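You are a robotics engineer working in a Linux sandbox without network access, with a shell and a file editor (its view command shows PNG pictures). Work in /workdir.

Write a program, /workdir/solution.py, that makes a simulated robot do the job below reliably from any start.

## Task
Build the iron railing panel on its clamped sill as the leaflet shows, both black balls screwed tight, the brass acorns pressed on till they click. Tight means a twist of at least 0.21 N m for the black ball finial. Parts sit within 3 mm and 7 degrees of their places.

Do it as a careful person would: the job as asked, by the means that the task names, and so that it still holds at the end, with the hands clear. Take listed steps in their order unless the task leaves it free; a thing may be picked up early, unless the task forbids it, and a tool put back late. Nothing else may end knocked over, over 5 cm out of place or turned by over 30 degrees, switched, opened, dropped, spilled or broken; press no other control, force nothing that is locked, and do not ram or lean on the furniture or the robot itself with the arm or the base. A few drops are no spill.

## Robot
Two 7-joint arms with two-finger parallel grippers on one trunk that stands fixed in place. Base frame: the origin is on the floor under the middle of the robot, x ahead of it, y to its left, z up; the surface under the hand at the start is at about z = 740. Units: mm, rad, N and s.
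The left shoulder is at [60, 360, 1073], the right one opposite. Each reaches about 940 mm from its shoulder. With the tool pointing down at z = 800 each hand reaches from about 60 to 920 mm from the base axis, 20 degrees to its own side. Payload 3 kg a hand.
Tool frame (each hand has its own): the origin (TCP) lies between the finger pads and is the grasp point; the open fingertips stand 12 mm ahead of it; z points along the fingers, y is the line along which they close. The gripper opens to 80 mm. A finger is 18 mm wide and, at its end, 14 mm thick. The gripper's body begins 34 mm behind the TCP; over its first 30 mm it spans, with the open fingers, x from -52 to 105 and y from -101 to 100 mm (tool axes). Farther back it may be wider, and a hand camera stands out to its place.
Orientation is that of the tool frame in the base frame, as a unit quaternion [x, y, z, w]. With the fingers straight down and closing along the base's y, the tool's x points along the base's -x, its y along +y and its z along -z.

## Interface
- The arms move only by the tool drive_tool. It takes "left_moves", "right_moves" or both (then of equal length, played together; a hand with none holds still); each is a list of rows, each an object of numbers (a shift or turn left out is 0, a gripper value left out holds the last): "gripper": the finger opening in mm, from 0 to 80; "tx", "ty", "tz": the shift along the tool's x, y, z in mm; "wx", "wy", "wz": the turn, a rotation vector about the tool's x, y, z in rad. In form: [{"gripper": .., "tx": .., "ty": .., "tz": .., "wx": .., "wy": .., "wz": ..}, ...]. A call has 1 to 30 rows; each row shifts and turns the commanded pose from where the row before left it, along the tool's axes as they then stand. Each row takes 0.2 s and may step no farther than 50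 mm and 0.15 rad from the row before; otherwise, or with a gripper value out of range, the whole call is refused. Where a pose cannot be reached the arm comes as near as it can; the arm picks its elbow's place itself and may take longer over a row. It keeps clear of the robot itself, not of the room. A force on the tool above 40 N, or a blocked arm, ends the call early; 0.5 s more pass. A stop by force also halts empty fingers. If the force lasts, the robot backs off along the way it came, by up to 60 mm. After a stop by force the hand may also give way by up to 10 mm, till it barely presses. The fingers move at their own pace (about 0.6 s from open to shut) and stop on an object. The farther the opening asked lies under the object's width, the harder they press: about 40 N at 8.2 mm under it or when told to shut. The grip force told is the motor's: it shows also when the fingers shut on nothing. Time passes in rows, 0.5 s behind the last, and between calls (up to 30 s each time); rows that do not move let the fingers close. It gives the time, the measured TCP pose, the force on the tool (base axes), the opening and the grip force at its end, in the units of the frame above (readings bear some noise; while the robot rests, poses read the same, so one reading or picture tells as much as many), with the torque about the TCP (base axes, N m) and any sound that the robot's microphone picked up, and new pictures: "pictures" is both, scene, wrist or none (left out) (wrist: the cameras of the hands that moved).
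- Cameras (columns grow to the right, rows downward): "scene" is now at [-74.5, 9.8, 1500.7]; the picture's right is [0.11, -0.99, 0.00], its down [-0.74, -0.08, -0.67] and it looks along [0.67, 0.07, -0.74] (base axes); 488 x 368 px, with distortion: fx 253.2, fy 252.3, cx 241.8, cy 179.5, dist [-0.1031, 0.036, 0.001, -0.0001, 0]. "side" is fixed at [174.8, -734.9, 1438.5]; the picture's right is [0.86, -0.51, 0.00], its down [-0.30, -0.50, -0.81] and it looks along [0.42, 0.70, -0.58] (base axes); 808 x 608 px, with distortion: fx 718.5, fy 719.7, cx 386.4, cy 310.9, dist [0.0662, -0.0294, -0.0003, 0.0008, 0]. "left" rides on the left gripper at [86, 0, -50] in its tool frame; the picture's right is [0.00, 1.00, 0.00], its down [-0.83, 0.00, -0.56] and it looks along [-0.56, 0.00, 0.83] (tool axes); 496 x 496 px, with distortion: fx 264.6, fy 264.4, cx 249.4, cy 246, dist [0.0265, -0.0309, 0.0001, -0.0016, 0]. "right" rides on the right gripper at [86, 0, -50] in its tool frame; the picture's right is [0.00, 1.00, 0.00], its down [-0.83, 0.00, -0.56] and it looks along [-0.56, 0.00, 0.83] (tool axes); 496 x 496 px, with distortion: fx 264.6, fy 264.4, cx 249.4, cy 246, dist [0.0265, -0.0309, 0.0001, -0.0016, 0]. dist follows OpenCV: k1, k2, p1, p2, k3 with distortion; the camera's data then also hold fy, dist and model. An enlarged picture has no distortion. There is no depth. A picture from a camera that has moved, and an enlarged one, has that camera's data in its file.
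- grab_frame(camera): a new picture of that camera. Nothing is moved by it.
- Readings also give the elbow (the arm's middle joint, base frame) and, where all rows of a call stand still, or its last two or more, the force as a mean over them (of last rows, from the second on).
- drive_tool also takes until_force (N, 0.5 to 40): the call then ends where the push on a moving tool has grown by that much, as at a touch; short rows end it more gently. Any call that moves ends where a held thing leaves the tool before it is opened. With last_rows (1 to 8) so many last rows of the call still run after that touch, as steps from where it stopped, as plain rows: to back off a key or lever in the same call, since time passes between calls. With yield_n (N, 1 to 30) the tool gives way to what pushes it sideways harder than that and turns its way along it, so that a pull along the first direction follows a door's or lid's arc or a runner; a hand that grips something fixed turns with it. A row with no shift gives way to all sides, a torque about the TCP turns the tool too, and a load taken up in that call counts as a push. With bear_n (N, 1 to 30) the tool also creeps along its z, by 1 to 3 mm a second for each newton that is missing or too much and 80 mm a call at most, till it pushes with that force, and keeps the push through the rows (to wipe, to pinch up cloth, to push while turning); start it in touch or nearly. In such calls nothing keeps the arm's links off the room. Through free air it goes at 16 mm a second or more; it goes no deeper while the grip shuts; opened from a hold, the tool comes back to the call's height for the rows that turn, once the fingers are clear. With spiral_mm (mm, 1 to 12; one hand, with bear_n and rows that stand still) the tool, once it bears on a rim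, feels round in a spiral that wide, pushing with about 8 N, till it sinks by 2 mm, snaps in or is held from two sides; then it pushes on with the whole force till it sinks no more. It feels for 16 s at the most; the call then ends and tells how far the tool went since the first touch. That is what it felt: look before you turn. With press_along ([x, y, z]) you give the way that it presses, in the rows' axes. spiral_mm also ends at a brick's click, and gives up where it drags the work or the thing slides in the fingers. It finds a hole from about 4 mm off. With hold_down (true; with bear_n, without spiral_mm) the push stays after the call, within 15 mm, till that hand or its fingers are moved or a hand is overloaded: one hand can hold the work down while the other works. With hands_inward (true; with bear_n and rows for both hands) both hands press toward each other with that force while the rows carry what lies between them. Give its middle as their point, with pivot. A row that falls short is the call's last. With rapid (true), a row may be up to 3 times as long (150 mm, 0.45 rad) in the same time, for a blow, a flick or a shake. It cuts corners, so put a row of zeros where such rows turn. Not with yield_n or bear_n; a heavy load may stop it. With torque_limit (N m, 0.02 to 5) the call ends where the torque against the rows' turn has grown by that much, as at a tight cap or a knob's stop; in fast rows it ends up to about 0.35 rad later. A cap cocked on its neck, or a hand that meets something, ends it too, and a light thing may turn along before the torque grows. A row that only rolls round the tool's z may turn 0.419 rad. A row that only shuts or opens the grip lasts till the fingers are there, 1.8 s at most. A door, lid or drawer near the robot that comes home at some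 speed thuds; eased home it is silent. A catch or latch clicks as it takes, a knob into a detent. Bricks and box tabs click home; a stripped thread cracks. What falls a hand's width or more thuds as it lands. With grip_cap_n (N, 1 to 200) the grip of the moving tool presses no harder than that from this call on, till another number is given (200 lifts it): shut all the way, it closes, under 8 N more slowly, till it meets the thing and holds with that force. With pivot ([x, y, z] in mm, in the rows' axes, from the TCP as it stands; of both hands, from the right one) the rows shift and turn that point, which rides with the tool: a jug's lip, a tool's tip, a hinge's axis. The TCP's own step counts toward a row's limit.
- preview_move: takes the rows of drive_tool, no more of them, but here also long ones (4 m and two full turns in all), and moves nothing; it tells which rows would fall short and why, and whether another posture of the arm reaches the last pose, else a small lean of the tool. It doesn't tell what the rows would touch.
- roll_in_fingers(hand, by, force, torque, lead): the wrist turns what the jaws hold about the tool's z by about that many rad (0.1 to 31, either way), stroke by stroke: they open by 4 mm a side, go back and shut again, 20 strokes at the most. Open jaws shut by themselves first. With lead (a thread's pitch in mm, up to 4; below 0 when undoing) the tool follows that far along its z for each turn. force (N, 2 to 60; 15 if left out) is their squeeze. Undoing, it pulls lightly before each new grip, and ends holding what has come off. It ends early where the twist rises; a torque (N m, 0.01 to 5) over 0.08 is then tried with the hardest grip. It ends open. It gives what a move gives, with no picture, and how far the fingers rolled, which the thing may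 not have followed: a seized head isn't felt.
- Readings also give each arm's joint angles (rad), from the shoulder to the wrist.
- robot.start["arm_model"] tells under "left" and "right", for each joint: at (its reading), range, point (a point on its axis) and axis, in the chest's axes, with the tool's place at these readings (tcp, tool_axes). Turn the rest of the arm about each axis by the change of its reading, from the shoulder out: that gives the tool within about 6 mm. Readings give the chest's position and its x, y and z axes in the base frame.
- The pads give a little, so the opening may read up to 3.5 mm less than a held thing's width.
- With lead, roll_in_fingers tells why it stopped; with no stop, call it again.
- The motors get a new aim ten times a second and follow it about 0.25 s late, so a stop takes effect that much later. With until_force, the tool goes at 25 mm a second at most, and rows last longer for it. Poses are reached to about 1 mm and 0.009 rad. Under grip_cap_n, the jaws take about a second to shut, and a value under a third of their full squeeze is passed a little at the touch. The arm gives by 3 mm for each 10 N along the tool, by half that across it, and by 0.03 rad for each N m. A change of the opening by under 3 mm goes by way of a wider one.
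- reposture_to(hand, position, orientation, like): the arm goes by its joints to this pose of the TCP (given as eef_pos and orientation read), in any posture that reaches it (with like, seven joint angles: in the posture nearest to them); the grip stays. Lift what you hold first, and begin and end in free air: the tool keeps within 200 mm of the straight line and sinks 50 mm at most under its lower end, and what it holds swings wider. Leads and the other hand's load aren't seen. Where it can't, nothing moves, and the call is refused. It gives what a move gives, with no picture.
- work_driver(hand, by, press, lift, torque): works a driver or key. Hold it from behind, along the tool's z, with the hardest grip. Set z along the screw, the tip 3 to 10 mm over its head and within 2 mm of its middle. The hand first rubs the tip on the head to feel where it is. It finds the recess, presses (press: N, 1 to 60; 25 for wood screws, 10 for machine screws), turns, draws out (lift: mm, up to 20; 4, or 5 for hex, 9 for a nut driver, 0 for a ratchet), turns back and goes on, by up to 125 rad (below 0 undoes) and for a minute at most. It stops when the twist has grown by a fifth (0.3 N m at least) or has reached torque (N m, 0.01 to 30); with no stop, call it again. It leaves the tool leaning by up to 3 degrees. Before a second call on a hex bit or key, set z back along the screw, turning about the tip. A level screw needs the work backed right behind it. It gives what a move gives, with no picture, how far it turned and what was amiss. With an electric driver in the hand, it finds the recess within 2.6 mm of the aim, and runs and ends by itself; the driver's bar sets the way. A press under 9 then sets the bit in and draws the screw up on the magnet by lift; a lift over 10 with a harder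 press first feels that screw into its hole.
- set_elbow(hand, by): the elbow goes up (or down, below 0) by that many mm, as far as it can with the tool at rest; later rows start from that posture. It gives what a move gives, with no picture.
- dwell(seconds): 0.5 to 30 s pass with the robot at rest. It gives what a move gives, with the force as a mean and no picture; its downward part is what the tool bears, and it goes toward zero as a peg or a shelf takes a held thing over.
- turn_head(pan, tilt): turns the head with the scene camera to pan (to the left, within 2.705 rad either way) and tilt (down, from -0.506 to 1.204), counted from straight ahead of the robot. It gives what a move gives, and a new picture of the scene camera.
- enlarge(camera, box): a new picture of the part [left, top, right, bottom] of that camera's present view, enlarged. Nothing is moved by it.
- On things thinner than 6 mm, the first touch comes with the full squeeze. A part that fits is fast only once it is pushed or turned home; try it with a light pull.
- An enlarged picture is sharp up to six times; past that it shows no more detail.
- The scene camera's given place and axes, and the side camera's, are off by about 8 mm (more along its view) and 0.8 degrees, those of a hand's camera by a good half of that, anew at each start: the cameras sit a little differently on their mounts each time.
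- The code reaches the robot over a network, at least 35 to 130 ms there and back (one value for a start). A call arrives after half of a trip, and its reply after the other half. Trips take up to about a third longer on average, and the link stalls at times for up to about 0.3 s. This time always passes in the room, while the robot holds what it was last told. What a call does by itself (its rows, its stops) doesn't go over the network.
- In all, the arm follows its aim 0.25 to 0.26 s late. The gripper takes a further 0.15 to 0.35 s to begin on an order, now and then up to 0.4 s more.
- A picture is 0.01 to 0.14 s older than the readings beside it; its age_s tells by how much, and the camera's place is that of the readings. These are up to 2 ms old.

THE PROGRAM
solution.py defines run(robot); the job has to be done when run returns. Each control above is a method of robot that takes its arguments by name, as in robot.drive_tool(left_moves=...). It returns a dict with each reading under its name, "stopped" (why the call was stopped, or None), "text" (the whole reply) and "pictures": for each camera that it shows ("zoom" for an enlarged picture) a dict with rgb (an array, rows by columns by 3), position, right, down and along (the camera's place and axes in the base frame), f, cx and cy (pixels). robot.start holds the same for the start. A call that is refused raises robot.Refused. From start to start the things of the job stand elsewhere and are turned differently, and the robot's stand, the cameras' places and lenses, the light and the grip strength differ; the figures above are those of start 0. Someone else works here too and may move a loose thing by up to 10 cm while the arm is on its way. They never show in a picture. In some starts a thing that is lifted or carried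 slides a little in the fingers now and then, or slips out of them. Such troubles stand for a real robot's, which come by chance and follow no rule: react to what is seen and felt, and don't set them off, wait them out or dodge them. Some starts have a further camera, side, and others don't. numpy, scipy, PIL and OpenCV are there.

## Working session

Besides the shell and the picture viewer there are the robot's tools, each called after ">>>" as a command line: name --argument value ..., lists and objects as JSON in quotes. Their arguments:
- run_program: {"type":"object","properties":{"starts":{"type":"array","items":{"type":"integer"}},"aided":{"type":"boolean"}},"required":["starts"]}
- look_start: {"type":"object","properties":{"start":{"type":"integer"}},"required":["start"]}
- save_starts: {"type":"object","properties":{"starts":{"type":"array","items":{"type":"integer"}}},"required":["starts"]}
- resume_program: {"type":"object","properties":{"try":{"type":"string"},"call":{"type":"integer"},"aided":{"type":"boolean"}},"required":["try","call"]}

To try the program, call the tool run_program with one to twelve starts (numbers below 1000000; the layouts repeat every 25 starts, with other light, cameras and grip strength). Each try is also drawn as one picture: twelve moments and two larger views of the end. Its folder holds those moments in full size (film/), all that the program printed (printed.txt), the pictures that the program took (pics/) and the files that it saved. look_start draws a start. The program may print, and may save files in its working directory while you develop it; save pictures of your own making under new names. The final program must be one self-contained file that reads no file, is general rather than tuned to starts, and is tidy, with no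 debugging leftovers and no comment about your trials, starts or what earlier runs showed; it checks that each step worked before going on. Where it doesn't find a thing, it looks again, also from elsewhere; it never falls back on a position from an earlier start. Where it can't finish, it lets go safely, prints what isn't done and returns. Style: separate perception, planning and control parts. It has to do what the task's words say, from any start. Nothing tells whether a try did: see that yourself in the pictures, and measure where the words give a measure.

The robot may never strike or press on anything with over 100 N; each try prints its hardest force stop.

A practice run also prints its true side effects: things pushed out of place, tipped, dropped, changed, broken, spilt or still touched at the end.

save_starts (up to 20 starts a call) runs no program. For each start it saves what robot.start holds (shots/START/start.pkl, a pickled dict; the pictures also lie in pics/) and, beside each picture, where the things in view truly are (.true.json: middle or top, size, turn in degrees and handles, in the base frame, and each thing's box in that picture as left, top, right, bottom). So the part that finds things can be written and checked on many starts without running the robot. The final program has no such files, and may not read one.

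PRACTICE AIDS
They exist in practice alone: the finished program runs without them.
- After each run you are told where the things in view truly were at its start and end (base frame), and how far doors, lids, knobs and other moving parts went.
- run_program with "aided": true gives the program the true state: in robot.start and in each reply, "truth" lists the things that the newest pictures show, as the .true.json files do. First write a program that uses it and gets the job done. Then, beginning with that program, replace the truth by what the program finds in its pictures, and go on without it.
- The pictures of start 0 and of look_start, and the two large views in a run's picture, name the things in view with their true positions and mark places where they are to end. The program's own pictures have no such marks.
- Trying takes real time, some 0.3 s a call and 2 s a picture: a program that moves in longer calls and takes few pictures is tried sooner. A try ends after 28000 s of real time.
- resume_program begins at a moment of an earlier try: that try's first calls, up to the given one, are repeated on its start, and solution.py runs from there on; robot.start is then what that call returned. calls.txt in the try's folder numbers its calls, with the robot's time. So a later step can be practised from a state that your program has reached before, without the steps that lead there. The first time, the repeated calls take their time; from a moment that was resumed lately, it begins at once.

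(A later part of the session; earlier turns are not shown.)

```bash
cd /workdir; cat src/75_hands.py
```

```text
# ======================================================================
# The job: taking, putting down and fitting a part
# ======================================================================

STUD_SHOWING, PIN_SHOWING = 11.0, 13.0
SNUG, TIGHT, LOOSENING = 0.15, 0.3, 0.7
SHORTEST_RUN, EASING, LAST_TURN = 18.0, 0.9, 1.7


class Hands:
    """The hands' work on one part at a time."""

    def __init__(self, mover, lookout, transfers):
        self.mover, self.lookout, self.transfers = mover, lookout, transfers
        self.arms, self.bench = mover.arms, mover.bench

    def take(self, part, transfer):
        """Grips the part and lifts it into free air."""
        arm, grasp = self.arms[transfer.side], transfer.grasp
        self.mover.go(arm.side, transfer.taking)
        if not self.lookout.still_there(part, arm.side):
            part.views = []
            raise Trouble(f"the {part.shape.name} is no longer where it was")
        part.views = []
        tool = part.frame @ grasp.hold
        height = transfer.taking.tools[0][2, 3] - tool[2, 3]
        arm.set_fingers(min(80.0, grasp.width + 2 * transfer.play))
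        near = grasp.run_up(tool)
        arm.check(arm.glide(shifted(near, EZ * (height + tool[2, 3] - near[2, 3]))))
        short = arm.lower(near, 5.0, beyond=0.0, step=5.0)
        if grasp.hooked and short < 2.5:
            short = arm.lower(tool, 3.0, beyond=0.0, step=2.0)
        if short < 2.5:
            arm.set_fingers(0)
        log('grip', part.shape.name, arm.side, 'short %.1f gap %.1f of %.1f' % (short, arm.gap, grasp.width), arm.force, 'lean %.2f' % lean_of(tool))
        if short >= 2.5 or not -4.0 < arm.gap - grasp.width < (2.5 if grasp.square else 5.0) and (grasp.square or arm.gap < 6):
            arm.set_fingers(min(80.0, grasp.width + 2 * transfer.play))
            arm.rise_clear(transfer.taking)
            part.failed.append(grasp.hold)
            raise Trouble(f"the fingers did not close on the {part.shape.name} as they should")
        arm.part, arm.held_gap, part.state = part, arm.gap, "held"
        arm.grasp = Grasp(self.centred(inverse(part.frame) @ arm.tool, grasp.hold), grasp.width,
                          square=grasp.square, hooked=grasp.hooked)
        arm.note_load()
        part.failed.append(grasp.hold)
        arm.check(arm.rise(height))
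        part.failed.pop()

    def drag(self, part, side, plan):
        """Draws a part that the fingers cannot get round toward open table, under their tips."""
        arm, shift = self.arms[side], plan.tools[2][:3, 3] - plan.tools[1][:3, 3]
        self.mover.go(side, plan)
        part.views = []
        part.trail.append(part.middle)
        arm.set_fingers(0)
        if abs(arm.lower(plan.tools[1], 3.0, beyond=6.0, step=3.0)) < 5.0:
            touch = arm.tool
            log('drag', part.shape.name, self.bench.local(part.middle), shift, arm.force, 'lean %.2f' % lean_of(touch))
            arm.glide(shifted(arm.aim, shift), 3.0, bear_n=9.0, until_force=22.0, press_along=(-touch[2, :3]).tolist())
            arm.aim = arm.tool
            log('  dragged', arm.force, arm.tool[:3, 3] - touch[:3, 3])
            part.frame = self.bench.rested(part.shape, shifted(part.frame, arm.tool[:3, 3] - touch[:3, 3]))
        arm.rise_clear(plan)

    @staticmethod
    def centred(hold, planned):
        """The hold once the pads have drawn the part into the middle between them and turned it flat."""
        offset = inverse(planned) @ hold
        return nudged(planned, np.r_[offset[:3, 3] * (1, 0, 1), turn_vector(offset[:3, :3]) * (0, 1, 0)])

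    def work_space(self, arm, plan):
        """The boxes that the arm needs on its way down."""
        low = arm.limb.chain.solve(plan.tools[-1], arm.limb.joints)[0][0]
        return self.mover.planner.body(arm.side, np.linspace(arm.limb.joints, low, 3), with_load=False)

    def line_up(self, arm, berths):
        """Brings the held part over a berth and measures it there; returns the plan and the berth."""
        for _ in range(3):
            landing = self.transfers.landing(arm.side, arm.part, arm.grasp, berths)
            if landing is None:
                break
            plan, berth = landing
            self.mover.go(arm.side, plan)
            before = arm.grasp.hold
            if not self.lookout.measure_held(arm, self.work_space(arm, plan)):
                raise Trouble(f"the {arm.part.shape.name} could not be made out in the fingers")
            arm.note_load()
            distance, angle = apart(before, arm.grasp.hold)
            if distance < 2.5 and angle < 0.06:
                goal = berth.frame @ arm.grasp.hold
                arm.check(arm.glide(shifted(goal, EZ * (plan.tools[0][2, 3] - plan.tools[1][2, 3]))))
                return landing
        raise Trouble(f"the {arm.part.shape.name} cannot be put in as it is held")

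    def let_go(self, arm, plan, frame):
        """Opens the fingers round the part, which is to stay in this pose, and rises into free air."""
        arm.set_fingers(min(80.0, arm.grasp.width + 2 * plan.tag))
        self.hand_over(arm, frame)
        arm.rise_clear(plan)

    @staticmethod
    def hand_over(arm, frame):
        """Notes that the part rests in this pose and no longer on the hand."""
        arm.part.frame, arm.part.state, arm.part.views = frame, "loose", []
        arm.part = None
        arm.note_load()

    def set_down(self, arm, berths):
        """Lays the held part on the table; tells whether the hand gets to one of the berths."""
        landing = self.transfers.landing(arm.side, arm.part, arm.grasp, berths)
        if landing is None or not self.mover.try_go(arm.side, landing[0]):
            return False
        plan, berth = landing
        short = arm.lower(plan.tools[1], 3.0, beyond=4.0, step=3.0)
        log('set down', arm.part.shape.name, self.bench.local(berth.frame[:3, 3]), 'short %.1f' % short)
        self.let_go(arm, plan, berth.frame)
        return True

    def insert(self, arm, berths):
        """Puts the held part's tenon into a hole; returns the berth."""
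        for _ in range(3):
            plan, berth = self.line_up(arm, berths)
            goal = berth.frame @ arm.grasp.hold
            short = arm.lower(goal, 8.0, step=3.0)
            log('insert', arm.part.shape.name, self.bench.local(berth.frame[:3, 3]), 'short %.1f' % short, arm.force, 'lean %.2f' % lean_of(goal))
            if short <= 2.5:
                self.let_go(arm, plan, berth.frame)
                return berth
            arm.rise_clear(plan)
        raise Trouble(f"the {arm.part.shape.name} did not go into its hole")

    def lay_rail(self, arm, berths):
        """Lowers the rail over the pins and studs onto the shoulders; returns the berth."""
        for _ in range(3):
            plan, berth = self.line_up(arm, berths)
            goal = berth.frame @ arm.grasp.hold
            log('rail before', arm.force, arm.torque)
            short = arm.lower(goal, 4.0, step=2.0)
            log('rail short %.1f' % short, arm.force, arm.torque, arm.tool[:3, 3] - goal[:3, 3])
            if short <= 2.5:
                self.let_go(arm, plan, berth.frame)
                return berth
            arm.rise_clear(plan)
        raise Trouble("the rail did not go over the pins")

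    def reach_round(self, part, turn=0.0):
        """Brings an open hand down round a finial on the panel, with room to turn it; returns the arm and its plan."""
        grip = self.transfers.top_grip(part, turn)
        if grip is None:
            raise Trouble(f"no hand gets to the {part.shape.name} on the panel")
        arm, plan = self.arms[grip[0]], grip[1]
        self.mover.park(OTHER[arm.side])
        arm.set_fingers(FINIAL_WIDTH + 2 * PLAYS[-1])
        self.mover.go(arm.side, plan)
        if arm.lower(plan.tools[1], 5.0, beyond=0.0, step=5.0) > 2.5:
            arm.rise_clear(plan)
            raise Trouble(f"the fingers did not pass the {part.shape.name}")
        return arm, plan

    def screw_on(self, arm, berths):
        """Sets the ball on its stud and runs it down to just short of snug; returns the berth."""
        ball = arm.part
        for _ in range(3):
            plan, berth = self.line_up(arm, berths)
            self.mover.park(OTHER[arm.side])
            goal = berth.frame @ arm.grasp.hold
            short = arm.lower(goal, 4.0, step=2.0)
            log('ball short %.1f' % short, arm.force, arm.torque, arm.tool[:3, 3] - goal[:3, 3])
            if short < STUD_SHOWING - 1.0:
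                self.hand_over(arm, berth.frame)
                turn = self.run_down(arm, goal)
                if turn < SHORTEST_RUN:
                    arm.roll(-turn - np.pi, LOOSENING)
                    self.run_down(arm, goal)
                self.ease(arm, ball, plan)
                return berth
            arm.rise_clear(plan)
        raise Trouble("the ball did not go onto its stud")

    def screw_afresh(self, ball):
        """Brings a ball that is anywhere on its stud to just short of snug."""
        arm, plan = self.reach_round(ball)
        self.run_down(arm, plan.tools[1])
        self.ease(arm, ball, plan)

    def ease(self, arm, ball, plan):
        """Turns the ball back off the rail and leaves it."""
        arm.roll(-EASING, LOOSENING)
        self.leave_ball(arm, ball, plan)

    @staticmethod
    def leave_ball(arm, ball, plan):
        """Notes that the ball's flats stand as the open fingers do, and rises."""
        ball.frame = pose(ball.frame[:3, 3], rotation(EZ * heading_of(arm.tool)))
        arm.rise_clear(plan)

    @staticmethod
    def run_down(arm, goal):
        """Rolls the ball down its thread till it is snug; returns the angle."""
        total = 0.0
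        for _ in range(6):
            turn, stopped = arm.roll(31.0, SNUG)
            total += turn
            log('  rolled', arm.tool[:3, 3] - goal[:3, 3], stopped, turn, turn_vector(goal[:3, :3].T @ arm.tool[:3, :3]))
            if stopped:
                return total
            spin = turn_vector(goal[:3, :3].T @ arm.tool[:3, :3])[2]
            arm.check(arm.glide(goal @ turned(EZ * spin), 2.0))
            opening = arm.gap
            arm.set_fingers(0)
            there = abs(arm.gap - FINIAL_WIDTH) < 4
            arm.set_fingers(opening)
            if not there:
                raise Trouble("the ball is no longer on its stud")
        raise Trouble("the ball does not run down its thread")

    def square_up(self, post):
        """Pinches the post's flat faces, which turns it square in its hole; tells whether a hand got to it."""
        grip = self.transfers.side_grip(post)
        if grip is None:
            return False
        arm, plan = self.arms[grip[0]], grip[1]
        opening = POST_WIDTH + 2 * PLAYS[-1]
        arm.set_fingers(opening)
        if not self.mover.try_go(arm.side, plan):
            return False
        reached = arm.glide(plan.tools[1], 5.0, until_force=6.0) is None
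        if reached:
            arm.set_fingers(0)
            log('  squared', arm.side, arm.gap, arm.force, arm.torque, 'lean %.2f' % lean_of(arm.tool))
            arm.set_fingers(opening)
        arm.check(arm.glide(plan.tools[0], 12.0))
        return reached

    def tighten(self, ball, post):
        """Screws a ball that is just short of snug tight, with its post square in the hole.

        The post goes round with the ball as far as its tenon lets it, and is clamped once the
        ball is snug. So it is squared first, and pressed down on the sill through the last turn."""
        turn = self.lookout.turn_of(post)
        turn = -TENON_PLAY if turn is None else turn
        if abs(turn) > 0.03 and self.square_up(post):
            ball.frame = ball.frame @ turned(-EZ * turn)
        arm, plan = self.reach_round(ball, LAST_TURN)
        opening = arm.gap
        arm.set_fingers(0)
        tight = abs(arm.gap - FINIAL_WIDTH) < 4 and self.twist_tight(arm)
        arm.set_fingers(opening)
        self.leave_ball(arm, ball, plan)
        if not tight:
            raise Trouble("the ball did not come tight")

    @staticmethod
    def twist_tight(arm):
        """Turns the gripped ball snug under a push, then on by small steps; tells whether the wrist feels it tight."""
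        grip = arm.aim
        idle = np.mean([arm.twist(0.0) for _ in range(3)])
        arm.rise(-4.0, 2.0)
        log('  pushing', arm.force, arm.gap, idle)
        arm.glide(arm.aim @ turned(EZ * (LAST_TURN - 0.4)), turn=0.045, torque_limit=SNUG)
        log('  snug', arm.force, arm.torque, apart(grip, arm.tool))
        arm.rise(grip[2, 3] - arm.aim[2, 3], 2.0)
        twists = [0.0]
        while np.mean(twists[-3:]) < TIGHT and len(twists) < 30:
            twists.append(arm.twist(0.02) - idle)
        log('  twists', arm.force, np.array(twists))
        return np.mean(twists[-3:]) >= TIGHT

    def press_on(self, arm, berths):
        """Presses the acorn onto its pin till it clicks; returns the berth."""
        for _ in range(3):
            plan, berth = self.line_up(arm, berths)
            goal = berth.frame @ arm.grasp.hold
            arm.rig.sounds.clear()
            short = arm.lower(goal, 6.0, step=2.0)
            log('acorn short %.1f' % short, arm.force, arm.torque, arm.tool[:3, 3] - goal[:3, 3], arm.rig.sounds)
            if short < PIN_SHOWING - 4 and self.clicks(arm, goal):
                self.let_go(arm, plan, berth.frame)
                return berth
            arm.rise_clear(plan)
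        raise Trouble("the acorn did not click onto its pin")

    def press_home(self, acorn):
        """Presses down an acorn that stands on its pin."""
        arm, plan = self.reach_round(acorn)
        opening = arm.gap
        arm.rig.sounds.clear()
        arm.set_fingers(0)
        home = abs(arm.gap - FINIAL_WIDTH) < 4 and self.clicks(arm, plan.tools[1])
        arm.set_fingers(opening)
        arm.rise_clear(plan)
        if not home:
            raise Trouble("the acorn did not click onto its pin")

    def clicks(self, arm, goal):
        """Presses the acorn in the fingers down; tells whether it was heard to click, or else holds."""
        short = arm.lower(goal, 20.0, beyond=10.0, step=1.0)
        log('  pressed short %.1f' % short, arm.force, arm.rig.sounds)
        return any("snap" in sound or "click" in sound for sound in arm.rig.sounds) or self.holds_fast(arm, goal)

    @staticmethod
    def holds_fast(arm, goal):
        """Whether the held part stays in its seat under a light pull."""
        arm.glide(goal, 2.0)
        fast = arm.glide(shifted(goal, EZ * 6), 1.0, until_force=4.0) is not None
        if fast:
            arm.lower(goal, 10.0, step=1.0)
        return fast
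```

```bash
cd /workdir; cat src/80_job.py; cat dev/dbg.py
```

```text
# ======================================================================
# The job: the leaflet's steps
# ======================================================================

@dataclass(eq=False)
class Seat:
    """A part's place in the panel, and the part once it is there."""
    shape: Shape
    frame: np.ndarray
    part: Thing = None

    def berths(self):
        turns = np.arange(0, 2 * np.pi - 1e-3, self.shape.period or np.pi / 8)
        frames = [self.frame @ turned(EZ * turn) for turn in turns]
        if self.shape is RAIL:
            frames += [frame @ turned(EY * np.pi) for frame in frames]
        return [Berth("seat", frame, seat=self) for frame in frames]


class Job:
    """Builds the panel step by step."""

    def __init__(self, robot):
        self.rig = Rig(robot)
        self.arms = self.rig.arms
        self.mover = Mover(self.rig)
        self.eyes = Eyes(self.rig, self.mover)
        self.lookout = Lookout(self.mover, self.eyes)
        self.bench = self.transfers = self.hands = None
        self.seats = []
        self.setbacks = self.fumbles = 0

    def set_up(self, bench):
        self.bench = bench
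        self.transfers = Transfers(self.mover.planner, bench)
        self.hands = Hands(self.mover, self.lookout, self.transfers)
        self.seats = [Seat(shape, bench.frame @ place) for shape, place in PANEL]

    def begin(self):
        self.set_up(Setup(self.mover, self.eyes, self.lookout).run())

    def open_berths(self, shape):
        return [berth for seat in self.seats if seat.shape is shape and seat.part is None for berth in seat.berths()]

    def onward(self, part, frame=None):
        """The transfer that can take the part to its seat once the steps before its own are done, or None."""
        first = min(k for k, seat in enumerate(self.seats) if seat.shape is part.shape)
        due = [seat for seat in self.seats[:first] if seat.part is None]
        gone = [thing for thing in self.bench.things if thing.state == "loose" and any(seat.shape is thing.shape for seat in due)]
        return self.transfers.find(part, self.open_berths(part.shape), frame,
                                   ahead=[Thing(seat.shape, seat.frame) for seat in due], skip=gone)

    def resting_berths(self, part, spots, rest):
        """Places to lay the part at these spots; one that is to be stood up had best lie with its top toward the robot."""
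        shape = part.shape
        flips = [np.eye(4)] + ([turned(EZ * np.pi)] if shape is SCROLL else [turned(EY * np.pi)] if shape is RAIL else [])
        if shape in UPRIGHTS + FINIALS:
            flips = [turned(EZ * turn) for turn in np.arange(0, 6.2, shape.period or np.pi / 4)]
        return [Berth("table", spot.frame @ rest @ flip, spot.cost + (shape is not SCROLL) * (spot.frame @ rest)[0, 2])
                for spot in spots for flip in flips]

    def stand_berths(self, part):
        """Places to stand the part up: in a socket of the block or the rack, or on the block if it has no tenon."""
        if part.shape is RAIL:
            return []
        kind, turns = ("table", 8) if part.shape in FINIALS else ("socket", 4)
        places = [(stand, stand.frame @ pose(spot)) for stand in self.bench.things if stand.shape in (BLOCK, RACK)
                  for spot in (SOCKETS[stand.shape.name] if kind == "socket" else BLOCK_TOPS * (stand.shape is BLOCK))]
        return [Berth(kind, place @ turned(EZ * 2 * np.pi * k / turns), 1.0) for stand, place in places for k in range(turns)
                if part.shape.boxes.placed(place).gaps(self.bench.thing_boxes([part, stand])).min() > 8]

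    def way_round(self, part):
        """A transfer to a place from which the part can go to its seat, or else to an easier place."""
        usual, *others = part.shape.rests
        places, fallback, found = self.transfers.table_berths(part), None, []
        for spots in places if part.shape not in UPRIGHTS else ():
            berths = self.resting_berths(part, spots, usual)
            for _ in range(3):
                transfer = self.transfers.find(part, berths)
                if transfer is None:
                    break
                onward = self.onward(part, transfer.berth.frame)
                if onward is not None:
                    found.append((transfer.cost + onward.cost, transfer))
                    break
                fallback = fallback or transfer
                berths = turned_from(berths, transfer.berth.frame)
        if found:
            return min(found, key=lambda each: each[0])[1]
        transfer = self.transfers.find(part, self.stand_berths(part)) or fallback
        for rest, spots in itertools.product([usual] * (part.shape in UPRIGHTS) + others, places):
            transfer = transfer or self.transfers.find(part, turned_from(self.resting_berths(part, spots, rest), part.frame))
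        return transfer

    def move_aside(self, part):
        """Carries the part to a better place, or else drags it; tells whether a hand got to it."""
        transfer = self.way_round(part)
        drag = self.transfers.drag(part) if transfer is None or transfer.grasp.cost >= SKEW_COST else None
        if drag is not None:
            self.hands.drag(part, *drag)
        elif transfer is not None:
            self.carry_out(part, transfer)
        return drag is not None or transfer is not None

    def fit(self, part):
        """Brings the part straight to its seat; tells whether there was a way."""
        berth = self.berth_under(part)
        transfer = self.onward(part) if berth is None else None
        if berth is not None:
            self.take_up(part, berth)
        elif transfer is not None:
            self.carry_out(part, transfer)
        return berth is not None or transfer is not None

    def carry_out(self, part, transfer):
        log('transfer', part.shape.name, self.bench.local(part.middle), '->', transfer.berth.kind, self.bench.local(transfer.berth.frame[:3, 3]), transfer.side, 'width', transfer.grasp.width, 'cost %.2f' % transfer.cost, 'leans %.2f %.2f' % (lean_of(part.frame @ transfer.grasp.hold), lean_of(transfer.berth.frame @ transfer.grasp.hold)))
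        self.hands.take(part, transfer)
        arm = self.arms[transfer.side]
        if transfer.berth.kind == "table":
            if not self.hands.set_down(arm, [transfer.berth]):
                self.put_away(arm)
        elif transfer.berth.kind == "socket":
            self.hands.insert(arm, self.stand_berths(part))
        else:
            work = {"rail": self.hands.lay_rail, "ball": self.hands.screw_on, "acorn": self.hands.press_on}
            berth = work.get(part.shape.name, self.hands.insert)(arm, self.open_berths(part.shape))
            self.finish(part, berth, arm.side)

    def finish(self, part, berth, side=None):
        """Tightens a ball, and checks that the part sits as it should."""
        if part.shape is BALL:
            post = min(self.bench.of(POST, "fitted"), key=lambda post: np.linalg.norm(post.middle - part.middle))
            self.hands.tighten(part, post)
            if self.setbacks < 4 and abs(self.lookout.turn_of(post) or 0.0) > 0.085:
                raise Trouble("the post has turned in its hole")
            side = None
        if not self.lookout.seated(part, side):
            raise Trouble(f"the {part.shape.name} does not sit in its place")
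        berth.seat.part, part.state = part, "fitted"

    def berth_under(self, part):
        """The open berth that the part already sits in, or that a finial stands on, or None."""
        for berth in self.open_berths(part.shape):
            frame = part.frame
            if part.shape in FINIALS:
                frame = shifted(frame, -EZ * np.clip(frame[2, 3] - berth.frame[2, 3], 0, PIN_SHOWING - 3))
            if in_place(part.shape, frame, berth.frame) and (part.shape in FINIALS or apart(frame, berth.frame)[1] < 0.1):
                return berth
        return None

    def take_up(self, part, berth):
        """Goes on with a part that is found on its berth."""
        part.frame, part.views = berth.frame, []
        if part.shape is BALL:
            self.hands.screw_afresh(part)
        elif part.shape is ACORN:
            self.hands.press_home(part)
        self.finish(part, berth)

    def measured(self, part):
        if not part.views and not self.lookout.inspect(part):
            self.lookout.survey(part.middle)
            return False
        return True

    def advance(self, shape):
        """Brings one part of this shape one move nearer to its seat."""
        parts = self.bench.of(shape, "loose")
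        if not parts:
            self.lookout.survey()
            raise Trouble(f"a {shape.name} was not found")
        for move in (self.fit, self.move_aside):
            for part in sorted(parts, key=self.distance_to_panel):
                if not self.measured(part) or move(part):
                    return
        for part in parts:
            part.views = []
        raise Trouble(f"no {shape.name} can be taken hold of")

    def distance_to_panel(self, part):
        return part.boxes().gaps(Boxes.spanning([(-8, 8, -140, 140, 0, 100)]).placed(self.bench.frame), 600.0).min()

    def hemmed_in(self, part):
        """Whether the panel, as it grows, would keep the hands from the part."""
        return self.distance_to_panel(part) < 60 if part.shape is SCROLL else self.onward(part) is None

    def make_room(self, shapes):
        """Moves one of the parts that would be hemmed in; tells whether there may be more to do."""
        for part in [part for shape in shapes for part in self.bench.of(shape, "loose")]:
            if self.hemmed_in(part):
                if not self.measured(part):
                    return True
                if self.hemmed_in(part) and self.berth_under(part) is None and self.move_aside(part):
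                    self.measured(part)
                    return True
        return False

    def put_away(self, arm):
        """Lays down whatever the hand still holds, and looks for the part if it has dropped."""
        part = arm.part
        part.frame = arm.tool @ inverse(arm.grasp.hold)
        self.fumbles += 1
        if arm.gap < 4:
            arm.part, part.state = None, "missing"
            arm.note_load()
            self.mover.back_off(arm.side)
            self.lookout.survey(part.middle)
            return
        if part.shape in UPRIGHTS and arm.gap < PIN_WIDTH + 2 < arm.grasp.width and part.frame[2, 2] > 0.7:
            arm.grasp = Grasp(pose((0, 0, SHOULDER + 13), arm.grasp.hold[:3, :3]), PIN_WIDTH)
            arm.note_load()
        self.mover.back_off(arm.side)
        sockets = self.stand_berths(part)
        if part.shape in UPRIGHTS and self.fumbles < 3 and self.transfers.landing(arm.side, part, arm.grasp, sockets):
            self.hands.insert(arm, sockets)
            return
        spots = self.transfers.table_berths(part, 12)
        hanging = [part.shape.lying(tool_down(0) @ arm.grasp.hold[:3, :3].T, raised) for raised in (0, 4, 8)]
        places = [self.resting_berths(part, each, rest) for rest in part.shape.rests for each in spots]
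        places += [[Berth("table", spot.frame @ rest) for spot in each] for rest in hanging for each in spots]
        if not any(self.hands.set_down(arm, berths) for berths in places):
            raise Trouble(f"there is no place to lay the {part.shape.name} down")

    def attempt(self, step, *arguments):
        """Takes a step with both hands empty and in free air; whatever goes wrong in it is told and counted."""
        try:
            for arm in self.arms.values():
                if arm.part is not None:
                    self.put_away(arm)
                    return True
                self.mover.back_off(arm.side)
            self.fumbles = 0
            return step(*arguments)
        except Exception as trouble:
            log('TROUBLE', trouble, _n[0], '' if isinstance(trouble, Trouble) else traceback.format_exc())
            print(f"Setback: {trouble}.")
            self.setbacks += 1
            return True
        finally:
            checkpoint(self)

    def persist(self, step, *arguments, tries=3):
        """Attempts a step till it tells of nothing more to do."""
        for _ in range(tries):
            if not self.attempt(step, *arguments):
                return

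    def take_step(self, shape):
        """Fits all parts of this shape; tells whether that worked."""
        blocked = {"scroll": (SCROLL, RAIL, BALL, ACORN), "bar": (RAIL, BALL, ACORN)}.get(shape.name, ())
        self.setbacks = 0
        for _ in range(12):
            if not self.open_berths(shape) or self.setbacks > 5 or not self.attempt(self.make_room, blocked):
                break
        self.setbacks = 0
        for _ in range(40):
            if self.open_berths(shape) and self.setbacks <= 10:
                self.attempt(self.advance, shape)
        return not self.open_berths(shape)

    def review(self):
        """Looks the panel over, and opens the seats whose parts are no longer in place."""
        doubted = self.lookout.doubted([seat.part for seat in self.seats if seat.part is not None])
        for seat in self.seats:
            if seat.part in doubted and not self.lookout.seated(seat.part):
                seat.part.state, seat.part = "loose", None

    def build(self):
        """Takes the leaflet's steps in their order, with a review before the rail closes the panel and at the end."""
        self.persist(self.begin)
        order = [shape for shape, _, _ in STEPS]
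        for shapes in (order[:3], order) if self.seats else ():
            for _ in range(3):
                if not all(self.take_step(shape) for shape in shapes):
                    return
                self.persist(self.review)
                if not any(self.open_berths(shape) for shape in shapes):
                    break
            else:
                return

    def withdraw(self):
        for side in SIDES:
            self.mover.park(side)

    def leave(self):
        """Lays down what is still held, takes the hands clear and tells how far the job got."""
        self.persist(self.withdraw, tries=6)
        if not self.seats:
            print("Not done: the bench could not be measured, so nothing was built.")
        elif all(seat.part is not None for seat in self.seats):
            print("The panel is built.")
        else:
            names = [seat.shape.name for seat in self.seats if seat.part is None]
            print("Not done: " + ", ".join(f"{names.count(name)} x {name}" for name in dict.fromkeys(names)) + " not fitted.")


def run(robot):
    job = Job(robot)
    job.build()
    job.leave()

# ---- development logging ----
import builtins, pickle, time
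_f = open('out.txt', 'w')
_t0 = time.time()
def log(*a):
    np.set_printoptions(precision=2, suppress=True, linewidth=170)
    builtins.print(*a, file=_f, flush=True)
_call = Rig.call
_cf = open('trace.txt', 'w')
_n = [0]
def _traced(self, control, **k):
    t = time.time(); _n[0] += 1
    try:
        r = _call(self, control, **k)
    except Exception as e:
        builtins.print(_n[0], control, 'REFUSED', e, file=_cf, flush=True); raise
    h = k.get('hand') or ('left' if 'left_moves' in k else 'right' if 'right_moves' in k else None)
    s = {a: (len(b) if a.endswith('moves') and len(b) > 1 else ([{x: round(y, 3) for x, y in b[0].items() if abs(y) > 1e-4 or x == 'gripper'}] if a.endswith('moves') else b)) for a, b in k.items() if a not in ('like', 'orientation', 'position')}
    extra = [l for l in r['text'].split('\n') if not l.startswith(('left_', 'right_', 'time_s', 'chest', 'head', 'left joints', 'right joints', 'taken', 'truth'))]
    if h: extra += [r.get(h + x) for x in ('_eef_pos', '_wrist_force', '_finger_gap', '_finger_force')]
    builtins.print(_n[0], '%.0f/%.1f' % (time.time() - _t0, time.time() - t), r.get('time_s'), control, s, extra, file=_cf, flush=True)
    return r
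Rig.call = _traced
_shots = []
_view_of = Eyes.view_of
def _keep(self, name, picture, frame):
    v = _view_of(self, name, picture, frame)
    b = self.mover.bench
    pk = lambda B: (B.centre, B.axes, B.half, B.radius)
    d = dict(n=len(_shots), call=_n[0], name=name, picture=picture, frame=frame, white=np.median(self.whites[name], axis=0), last_white=self.whites[name][-1],
             robot=[pk(x) for x in v.robot], tools={s: a.tool for s, a in self.arms.items()}, gaps={s: a.gap for s, a in self.arms.items()},
             joints={s: a.limb.joints for s, a in self.arms.items()},
             things=b and [(t.shape.name, t.frame, t.state) for t in b.things], truth=self.rig.readings.get('truth'))
    d['picture'] = {k: (cv2.imencode('.png', x)[1] if k == 'rgb' else x) for k, x in picture.items()}
    v.n = len(_shots); _shots.append(1)
    with open('shots%02d.pkl' % (v.n // 40), 'ab') as f: pickle.dump(d, f)
    return v
Eyes.view_of = _keep
import base64, traceback
_SHAPES={s.name:s for s in (SCROLL,BAR,POST,RAIL,BALL,ACORN,LEAFLET,RACK,BLOCK,BATTEN,SILL)}
_START={}
def checkpoint(job):
    b=job.bench
    if b is None: return
    lens={k:{x:(np.zeros(y.shape[:2]+(3,),'uint8').shape if x=='rgb' else y) for x,y in p.items()} for k,p in job.rig.robot.start['pictures'].items()}
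    d=dict(things=[(t.shape.name,t.frame,t.state) for t in b.things],mounts=job.eyes.mounts,offsets=job.eyes.offsets,whites=job.eyes.whites,call=_n[0],
      seats=[b.things.index(s.part) if s.part else None for s in job.seats],lens=lens,arm_model=job.rig.robot.start['arm_model'],
      joints={s:(a.limb.joints,a.limb.tool) for s,a in job.arms.items()},
      arms={s:(a.aim,a.part and b.things.index(a.part),a.part and (a.grasp.hold,a.grasp.width,a.grasp.square,a.grasp.hooked),a.held_gap) for s,a in job.arms.items()})
    with open('states.pkl','ab') as f: pickle.dump(d,f)
    log('-- call',_n[0],'t',job.rig.readings['time_s'],'real %.0f'%(time.time()-_t0),'cpu %.0f'%time.process_time())
class _Proxy:
    def __init__(s,r,start): s._r=r;s.start=start
    def __getattr__(s,k): return getattr(s._r,k)
def resumed(robot,blob):
    d=pickle.loads(base64.b64decode(blob))
    st=dict(robot.start);st['arm_model']=d['arm_model']
    st['pictures']={k:{x:(np.zeros(y,'uint8') if x=='rgb' else y) for x,y in p.items()} for k,p in d['lens'].items()}
    job=Job(_Proxy(robot,st));_n[0]=d['call']
    b=Bench(d['things'][0][1]);b.things+=[Thing(_SHAPES[n],f,s) for n,f,s in d['things'][1:]]
    job.mover.bench=b;job.mover.unseen=Boxes.spanning([]);job.eyes.level=b.level
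    job.eyes.mounts,job.eyes.offsets,job.eyes.whites=d['mounts'],d['offsets'],d['whites']
    job.set_up(b)
    for s,k in zip(job.seats,d['seats']): s.part=None if k is None else b.things[k]
    for s,(aim,k,g,gap) in d['arms'].items():
        a=job.arms[s];a.aim=aim;a.held_gap=gap
        if k: a.part=b.things[k];a.grasp=Grasp(g[0],g[1],square=g[2],hooked=len(g)>3 and g[3]);a.note_load()
    return job
```

```bash
cd /workdir; cat src/45_planner.py src/50_control.py src/55_mover.py
```

```text
# ======================================================================
# Planning: free postures and routes
# ======================================================================

SIDES = ("left", "right")
OTHER = {"left": "right", "right": "left"}
TRAVEL_ROOM = 18.0
ARM_ROOM = 12.0


class Trouble(Exception):
    """A step did not work; the message says what was found."""


class Balked(Trouble):
    """The robot refused a move."""


def finger_boxes(opening):
    spans = []
    for sign in (-1, 1):
        inner = opening / 2
        spans += [(-9.5, 9.5, sign * inner, sign * (inner + 14.5), -6, 12.3),
                  (-10.5, 10.5, sign * (inner + 5), sign * (inner + 22), -17, -6),
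                  (-11, 11, sign * (inner + 11), sign * (inner + 27), -34, -17)]
    return Boxes.spanning(spans)


PALM = Boxes.spanning([(-17, 17, -98, 98, -112, -40, 6),
                       (-53, -20, -18, 18, -83, -44),
                       (70, 110, -15, 15, -80, -43),
                       (20, 80, -8, 8, -98, -62),
                       (-5, 5, -5, 5, -190, -135, 41),
                       (-28, 28, -92, 92, -160, -112)])


def hand_boxes(opening):
    return Boxes.joined([finger_boxes(opening), PALM])


@dataclass
class Limb:
    """What the planner knows of one arm."""
    chain: Chain
    joints: np.ndarray
    tool: np.ndarray
    opening: float = 80.0
    load: Boxes = field(default_factory=lambda: Boxes.spanning([]))

    def hand(self, opening=None):
        return Boxes.joined([hand_boxes(self.opening if opening is None else opening), self.load])

    def link_boxes(self, joints=None):
        frames = self.chain.frames(self.joints if joints is None else joints)
        return [boxes.placed(frames[:, link]) for link, boxes in self.chain.links]


@dataclass
class Plan:
    """A posture at the first of some tool poses, from which the others are reached straight."""
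    cost: float
    joints: np.ndarray
    tools: list
    tag: object = None


class Planner:
    """Finds postures and joint-space routes that keep an arm off the room and the other arm."""

    def __init__(self, limbs):
        self.limbs = limbs
        self.random = np.random.default_rng(0)

    def body(self, side, joints=None, with_load=True):
        """The boxes of an arm with its hand, as it stands or in another posture."""
        limb = self.limbs[side]
        tool = limb.tool if joints is None else limb.chain.tools(joints)
        hand = limb.hand() if with_load else hand_boxes(limb.opening)
        return Boxes.joined(limb.link_boxes(joints) + [hand.placed(tool)])

    def within_reach(self, tools):
        """Which of these tool poses at least one arm is long enough for."""
        return np.any([limb.chain.within_reach(tools) for limb in self.limbs.values()], axis=0)

    def stretch(self, points):
        """How far points lie out from the nearer shoulder."""
        return np.min([np.linalg.norm((points - limb.chain.points[1])[..., :2], axis=-1) for limb in self.limbs.values()], axis=0)

    def arm_room(self, side, joints, obstacles):
        """The least distance from the arm's links to the obstacles, for each posture."""
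        sets = self.limbs[side].link_boxes(joints)
        return Boxes.joined(sets).gaps(obstacles).reshape(len(sets), -1).min(axis=0)

    def hand_room(self, side, tools, obstacles, hand=None):
        """The least distance from the hand and its load to the obstacles, for each tool pose."""
        hand = self.limbs[side].hand() if hand is None else hand
        return hand.placed(tools).gaps(obstacles, 40.0).reshape(-1, len(hand)).min(axis=1)

    def room(self, side, joints, obstacles):
        tools = self.limbs[side].chain.tools(joints)
        return np.minimum(self.arm_room(side, joints, obstacles), self.hand_room(side, tools, obstacles))

    def postures(self, side, tools, obstacles, tries=20):
        """(cost, joints), best first, of postures at the first tool pose from which straight
        moves through the others stay within the joints' ranges and keep the links clear."""
        limb = self.limbs[side]
        chain = limb.chain
        seeds = EASY_POSTURE + self.random.normal(size=(tries, 7)) * [0.5, 0.4, 0.5, 0.3, 0.7, 0.4, 0.0]
        seeds[:, 6] = np.linspace(chain.low[6] + 0.3, chain.high[6] - 0.3, tries)
        eased, ok = chain.solve(tools[0], np.vstack([limb.joints, seeds]), ease=0.25)
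        loose, loose_ok = chain.solve(tools[0], np.vstack([limb.joints, seeds]), rounds=25)
        first = np.vstack([eased[ok], loose[loose_ok]])
        if not len(first):
            return []
        first = first[np.unique(np.round(first / 0.12), axis=0, return_index=True)[1]]
        joints, good = first, np.ones(len(first), bool)
        strain, room = chain.strain(first), self.arm_room(side, first, obstacles)
        good &= room > TRAVEL_ROOM + 2
        for tool in sampled_line(tools, 40.0, 0.2)[1:]:
            moved, ok = chain.solve(tool, joints, rounds=8)
            good &= ok & (np.abs(moved - joints).max(axis=1) < 0.5)
            joints = moved
            strain = np.maximum(strain, chain.strain(joints))
            room = np.minimum(room, self.arm_room(side, joints, obstacles))
        good &= room > ARM_ROOM
        cost = strain + 0.04 * ((first - limb.joints) ** 2).sum(axis=1) + 0.03 * np.maximum(0, 60 - room)
        return [(cost[k], first[k]) for k in np.argsort(cost) if good[k]]

    def choose(self, side, options, obstacles, keep=3, most=40):
        """The best plan for options (cost, tool poses, tag), or None; the first pose must be in free air."""
        options = sorted(options, key=lambda option: option[0])
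        if not options:
            return None
        free = self.hand_room(side, np.array([tools[0] for _, tools, _ in options]), obstacles) > TRAVEL_ROOM
        free &= [self.limbs[side].chain.within_reach(np.array(tools)).all() for _, tools, _ in options]
        plans = []
        for cost, tools, tag in list(itertools.compress(options, free))[:most]:
            if len(plans) >= keep or (plans and cost > min(plan.cost for plan in plans)):
                break
            postures = self.postures(side, tools, obstacles)
            if postures:
                plans.append(Plan(cost + postures[0][0], postures[0][1], tools, tag))
        return min(plans, key=lambda plan: plan.cost, default=None)

    def follows(self, side, tools, obstacles):
        """Whether the arm can go straight through these tool poses from its present posture."""
        limb = self.limbs[side]
        joints = limb.joints[None]
        for tool in sampled_line(tools, 40.0, 0.2):
            moved, ok = limb.chain.solve(tool, joints, rounds=8)
            if not ok[0] or np.abs(moved - joints).max() > 0.5 or self.arm_room(side, moved, obstacles)[0] < ARM_ROOM:
                return False
            joints = moved
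        return True

    def route(self, side, goal, obstacles, patience, inside=None):
        """Joint-space waypoints from the present posture to the goal, or None.

        `inside` tells how far points lie within an area that the tool is to stay over."""
        start = self.limbs[side].joints
        chain = self.limbs[side].chain
        ends = self.room(side, np.array([start, goal]), obstacles)
        border = inside and min(90.0, inside(chain.tools([start, goal])[:, :3, 3]).min() - 15)

        def free(a, b):
            count = int(np.abs(a - b).max() / 0.035) + 2
            joints = np.linspace(a, b, count)
            if inside and inside(chain.tools(joints)[:, :3, 3]).min() < border:
                return False
            need = np.full(count, TRAVEL_ROOM)
            for end, room in zip((start, goal), ends):
                need = np.minimum(need, room - 1 + 40 * np.abs(joints - end).max(axis=1))
            return all((self.room(side, joints[k::4], obstacles) >= need[k::4]).all() for k in range(min(4, count)))

        if free(start, goal):
            return [goal]
        tools = chain.tools([start, goal])
        for height in (0, 60, 120, 200):
            top = tools[:, 2, 3].max() + height
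            rise = [chain.solve(shifted(tool, EZ * (top - tool[2, 3])), q)[0][0] for tool, q in zip(tools, (start, goal))]
            for shares in ((), (0.25, 0.5, 0.75)):
                path = [start, rise[0]] + [self._on_line(chain, *rise, share) for share in shares] + [rise[1], goal]
                if all(free(a, b) for a, b in zip(path, path[1:])):
                    return shortened(path, free)[1:]
        path = self._grow_trees(chain, start, goal, free, patience)
        return None if path is None else shortened(path, free)[1:]

    @staticmethod
    def _on_line(chain, a, b, share):
        """The posture between two others, with the tool pulled onto the straight line between them."""
        joints = a + share * (b - a)
        first, last, tool = chain.tools([a, b, joints])
        return chain.solve(pose(between(first, last, share)[:3, 3], tool[:3, :3]), joints, rounds=10)[0][0]

    def _grow_trees(self, chain, start, goal, free, patience):
        trees = [[(start, None)], [(goal, None)]]
        for count in range(patience):
            mine, theirs = trees[count % 2], trees[1 - count % 2]
            share = self.random.random()
            middle = (start * share + goal * (1 - share) + 0.5 * EASY_POSTURE) / 1.5
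            aim = np.clip(middle + self.random.normal(size=7) * 0.6, chain.low + 0.2, chain.high - 0.2)
            near = min(mine, key=lambda node: np.linalg.norm(node[0] - aim))
            new = near[0] + (aim - near[0]) * min(1, 0.7 / np.linalg.norm(aim - near[0]))
            if not free(near[0], new):
                continue
            mine.append((new, near))
            far = min(theirs, key=lambda node: np.linalg.norm(node[0] - new))
            if free(new, far[0]):
                path = lineage(mine[-1])[::-1] + lineage(far)
                return path if count % 2 == 0 else path[::-1]
        return None


def lineage(node):
    return [] if node is None else [node[0]] + lineage(node[1])


def shortened(path, free):
    out, at = [path[0]], 0
    while at < len(path) - 1:
        at = next(k for k in range(len(path) - 1, at, -1) if k == at + 1 or free(path[at], path[k]))
        out.append(path[at])
    return out


def sampled_line(tools, step, turn):
    """Poses along straight moves through the given ones, the first included."""
    out = [tools[0]]
    for a, b in zip(tools, tools[1:]):
        distance, angle = apart(a, b)
        count = max(1, int(np.ceil(max(distance / step, angle / turn))))
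        out += [between(a, b, (k + 1) / count) for k in range(count)]
    return out
# ======================================================================
# Control
# ======================================================================

class Rig:
    """The robot and its newest readings."""

    def __init__(self, robot):
        self.robot = robot
        self.readings = dict(robot.start)
        self.sounds = []
        chest = np.array(robot.start["chest axes"], float)
        chest = pose(robot.start["chest position"], axes_from(chest[2], chest[1]))
        self.arms = {side: Arm(self, side, Chain(robot.start["arm_model"][side], chest)) for side in SIDES}

    def call(self, control, **arguments):
        try:
            reply = getattr(self.robot, control)(**arguments)
        except self.robot.Refused as refusal:
            raise Balked(f"the robot refused {control}: {refusal}") from refusal
        self.readings.update(reply)
        self.sounds += [line for line in reply["text"].splitlines() if line.startswith("heard")]
        for arm in self.arms.values():
            arm.refresh()
        return reply


class Arm:
    """Moves one hand and keeps track of its commanded pose."""

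    def __init__(self, rig, side, chain):
        self.rig, self.side = rig, side
        self.limb = Limb(chain, np.array(self.reading("joint angles")), self.tool)
        self.aim = self.seen_at = self.tool
        self.moved = False
        self.part = None
        self.grasp = None
        self.held_gap = 0.0

    def reading(self, name):
        return self.rig.readings[f"{self.side}_{name}"]

    def refresh(self):
        self.limb.joints = np.array(self.reading("joint angles"))
        self.limb.tool, self.limb.opening = self.tool, self.gap

    @property
    def tool(self):
        return pose(self.reading("eef_pos"), Rotation.from_quat(self.reading("orientation")).as_matrix())

    @property
    def gap(self):
        return float(self.reading("finger_gap"))

    @property
    def force(self):
        return np.array(self.reading("wrist_force"), float)

    @property
    def torque(self):
        return np.array(self.reading("wrist_torque"), float)

    def drive(self, rows, **options):
        self.moved = True
        return self.rig.call("drive_tool", **{f"{self.side}_moves": rows}, **options)

    def glide(self, goal, step=30.0, turn=0.1, **options):
        """Goes straight to the goal in rows of `step` mm; returns why it was stopped, or None."""
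        line = sampled_line([self.aim, goal], step, turn)
        for first in range(0, len(line) - 1, 30):
            piece = line[first:first + 31]
            rows = []
            for a, b in zip(piece, piece[1:]):
                change = inverse(a) @ b
                values = np.r_[change[:3, 3], turn_vector(change[:3, :3])]
                rows.append(dict(zip(("tx", "ty", "tz", "wx", "wy", "wz"), map(float, values))))
            self.aim = piece[-1]
            reply = self.drive(rows, **options)
            if reply["stopped"]:
                self.aim = self.tool
                return reply["stopped"]
        return None

    def settle(self):
        """Lets the last move die away."""
        if self.moved:
            self.rig.call("dwell", seconds=0.5)
            for arm in self.rig.arms.values():
                arm.moved = False

    def check(self, stopped):
        """Raises if the held part has slipped, or if a free move was stopped."""
        if self.part is not None and abs(self.gap - self.held_gap) > 4:
            self.held_gap = self.gap
            raise Trouble(f"the {self.part.shape.name} has slipped in the {self.side} hand")
        if stopped:
            raise Trouble(f"the {self.side} arm was stopped: {stopped}")

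    def swing(self, joints, tool=None):
        """Goes by the joints to a posture, in halves where the robot will not do it at once."""
        chain = self.limb.chain
        goal = chain.tools(joints)[0] if tool is None else tool
        start = self.limb.joints
        if np.abs(joints - start).max() <= 1.6:
            try:
                reply = self.rig.call("reposture_to", hand=self.side, position=goal[:3, 3].tolist(),
                                      orientation=Rotation.from_matrix(goal[:3, :3]).as_quat().tolist(),
                                      like=[float(q) for q in joints])
            except Balked:
                if np.abs(joints - start).max() < 0.25:
                    raise
            else:
                self.moved = True
                self.aim = self.tool if reply["stopped"] else goal
                return reply["stopped"]
        return self.swing((start + joints) / 2) or self.swing(joints, tool)

    def set_fingers(self, opening, **options):
        return self.drive([{"gripper": float(opening)}], **options)

    def open_wide(self):
        if self.gap < 70:
            self.set_fingers(80)

    def note_load(self):
        """Tells the planner what hangs in the hand."""
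        self.limb.load = (Boxes.spanning([]) if self.part is None
                          else self.part.shape.boxes.placed(inverse(self.grasp.hold)))

    def lower(self, goal, force, beyond=3.0, step=4.0):
        """Goes down through the goal till it touches; returns how far over the goal it ended."""
        self.glide(shifted(goal, -EZ * beyond), step, until_force=force)
        self.check(None)
        return self.tool[2, 3] - goal[2, 3]

    def rise(self, height, step=12.0, **options):
        return self.glide(shifted(self.aim, EZ * height), step, **options)

    def rise_clear(self, plan):
        """Goes back up to the height at which the plan began."""
        self.check(self.rise(plan.tools[0][2, 3] - self.aim[2, 3]))

    def roll(self, by, torque):
        """Turns what stands between the fingers along its thread; returns how far, and why that ended early."""
        reply = self.rig.call("roll_in_fingers", hand=self.side, by=by, force=20.0, torque=torque,
                              lead=float(np.sign(by)) * THREAD_PITCH)
        self.aim, self.moved = self.tool, True
        return abs(float(reply["fingers rolled"])), reply["stopped"]

    def twist(self, angle):
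        """Turns about the tool's z; returns the torque with which it then turns what it holds."""
        self.glide(self.aim @ turned(EZ * angle))
        return float(-self.torque @ self.tool[:3, 2])
ARMS_APART = 38.0
NEAR_PARKING = ((330, 345, 1130), (390, 345, 1130), (330, 290, 1130))
FAR_PARKING = ((230, 560, 1160), (230, 480, 1160), (230, 400, 1200))


class Mover:
    """Plans and makes the arms' free moves among the things on the bench."""

    def __init__(self, rig):
        self.rig, self.arms = rig, rig.arms
        self.planner = Planner({side: arm.limb for side, arm in rig.arms.items()})
        self.bench = None
        self.unseen = Boxes.spanning([(300, 1500, -1500, 1500, 0, 1000), ROBOT_PLATE, HEAD_POLE])

    def surroundings(self, skip=()):
        return Boxes.joined([self.unseen] + ([self.bench.obstacles(skip)] if self.bench else []))

    def obstacles(self, side, skip=()):
        return Boxes.joined([self.surroundings(skip), self.planner.body(OTHER[side]).grown(8)])

    def crowded(self, side, plan):
        """Whether the other arm stands where the plan takes this one."""
        ahead = [plan.joints]
        for tool in plan.tools[1:]:
            ahead.append(self.arms[side].limb.chain.solve(tool, ahead[-1])[0][0])
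        return self.planner.room(side, np.array(ahead), self.planner.body(OTHER[side])).min() < ARMS_APART

    def try_go(self, side, plan):
        """Travels to the plan's first pose if there is a way, with the other arm sent aside where need be."""
        if not self.crowded(side, plan) and self.travel(side, plan, 0):
            return True
        for spots in (NEAR_PARKING, FAR_PARKING):
            self.park(OTHER[side], spots)
            if not self.crowded(side, plan) and self.travel(side, plan):
                return True
        return False

    def go(self, side, plan):
        if not self.try_go(side, plan):
            raise Trouble(f"no free way for the {side} arm")

    def travel(self, side, plan, patience=300):
        """Goes to the plan's first pose if there is a free way; a held part stays over the table if it can."""
        arm, obstacles, route = self.arms[side], self.obstacles(side), None
        if arm.part is not None:
            route = self.planner.route(side, plan.joints, obstacles, min(patience, 60), self.bench.inside)
        if arm.part is None or patience:
            route = route or self.planner.route(side, plan.joints, obstacles, patience)
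        try:
            for joints in route or ():
                start = arm.limb.joints
                stopped = arm.swing(joints, plan.tools[0] if joints is route[-1] else None)
                arm.check(None)
                if stopped:
                    arm.swing(start)
                    arm.check(stopped)
        except Balked:
            return False
        return route is not None

    def back_off(self, side):
        """Rises till the hand and its load are in free air, if they are not."""
        arm = self.arms[side]
        obstacles = self.obstacles(side)
        tools = np.array([shifted(arm.tool, EZ * height) for height in range(0, 200, 10)])
        free = self.planner.hand_room(side, tools, obstacles, Boxes.joined([arm.limb.hand(), finger_boxes(80)])) > TRAVEL_ROOM
        if free.any() and not free[0]:
            arm.check(arm.rise(10.0 * free.argmax(), until_force=20.0))

    def park(self, side, spots=NEAR_PARKING):
        """Sends the arm to wait at one of the spots on its own side; tells whether it got there."""
        arm, outward = self.arms[side], 1 if side == "left" else -1
        places = np.array(spots, float) * (1, outward, 1)
        if arm.part is not None:
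            places = [self.bench.point(-110, outward * aside, 340) for aside in (330, 250)]
        if min(np.linalg.norm(arm.tool[:3, 3] - place) for place in places) < 20:
            return True
        options = [(abs(heading) + rank, [pose(place, tool_down(heading))], None)
                   for rank, place in enumerate(places) for heading in (0, 0.8, -0.8)]
        plan = self.planner.choose(side, options, self.obstacles(side))
        return plan is not None and self.travel(side, plan)
```

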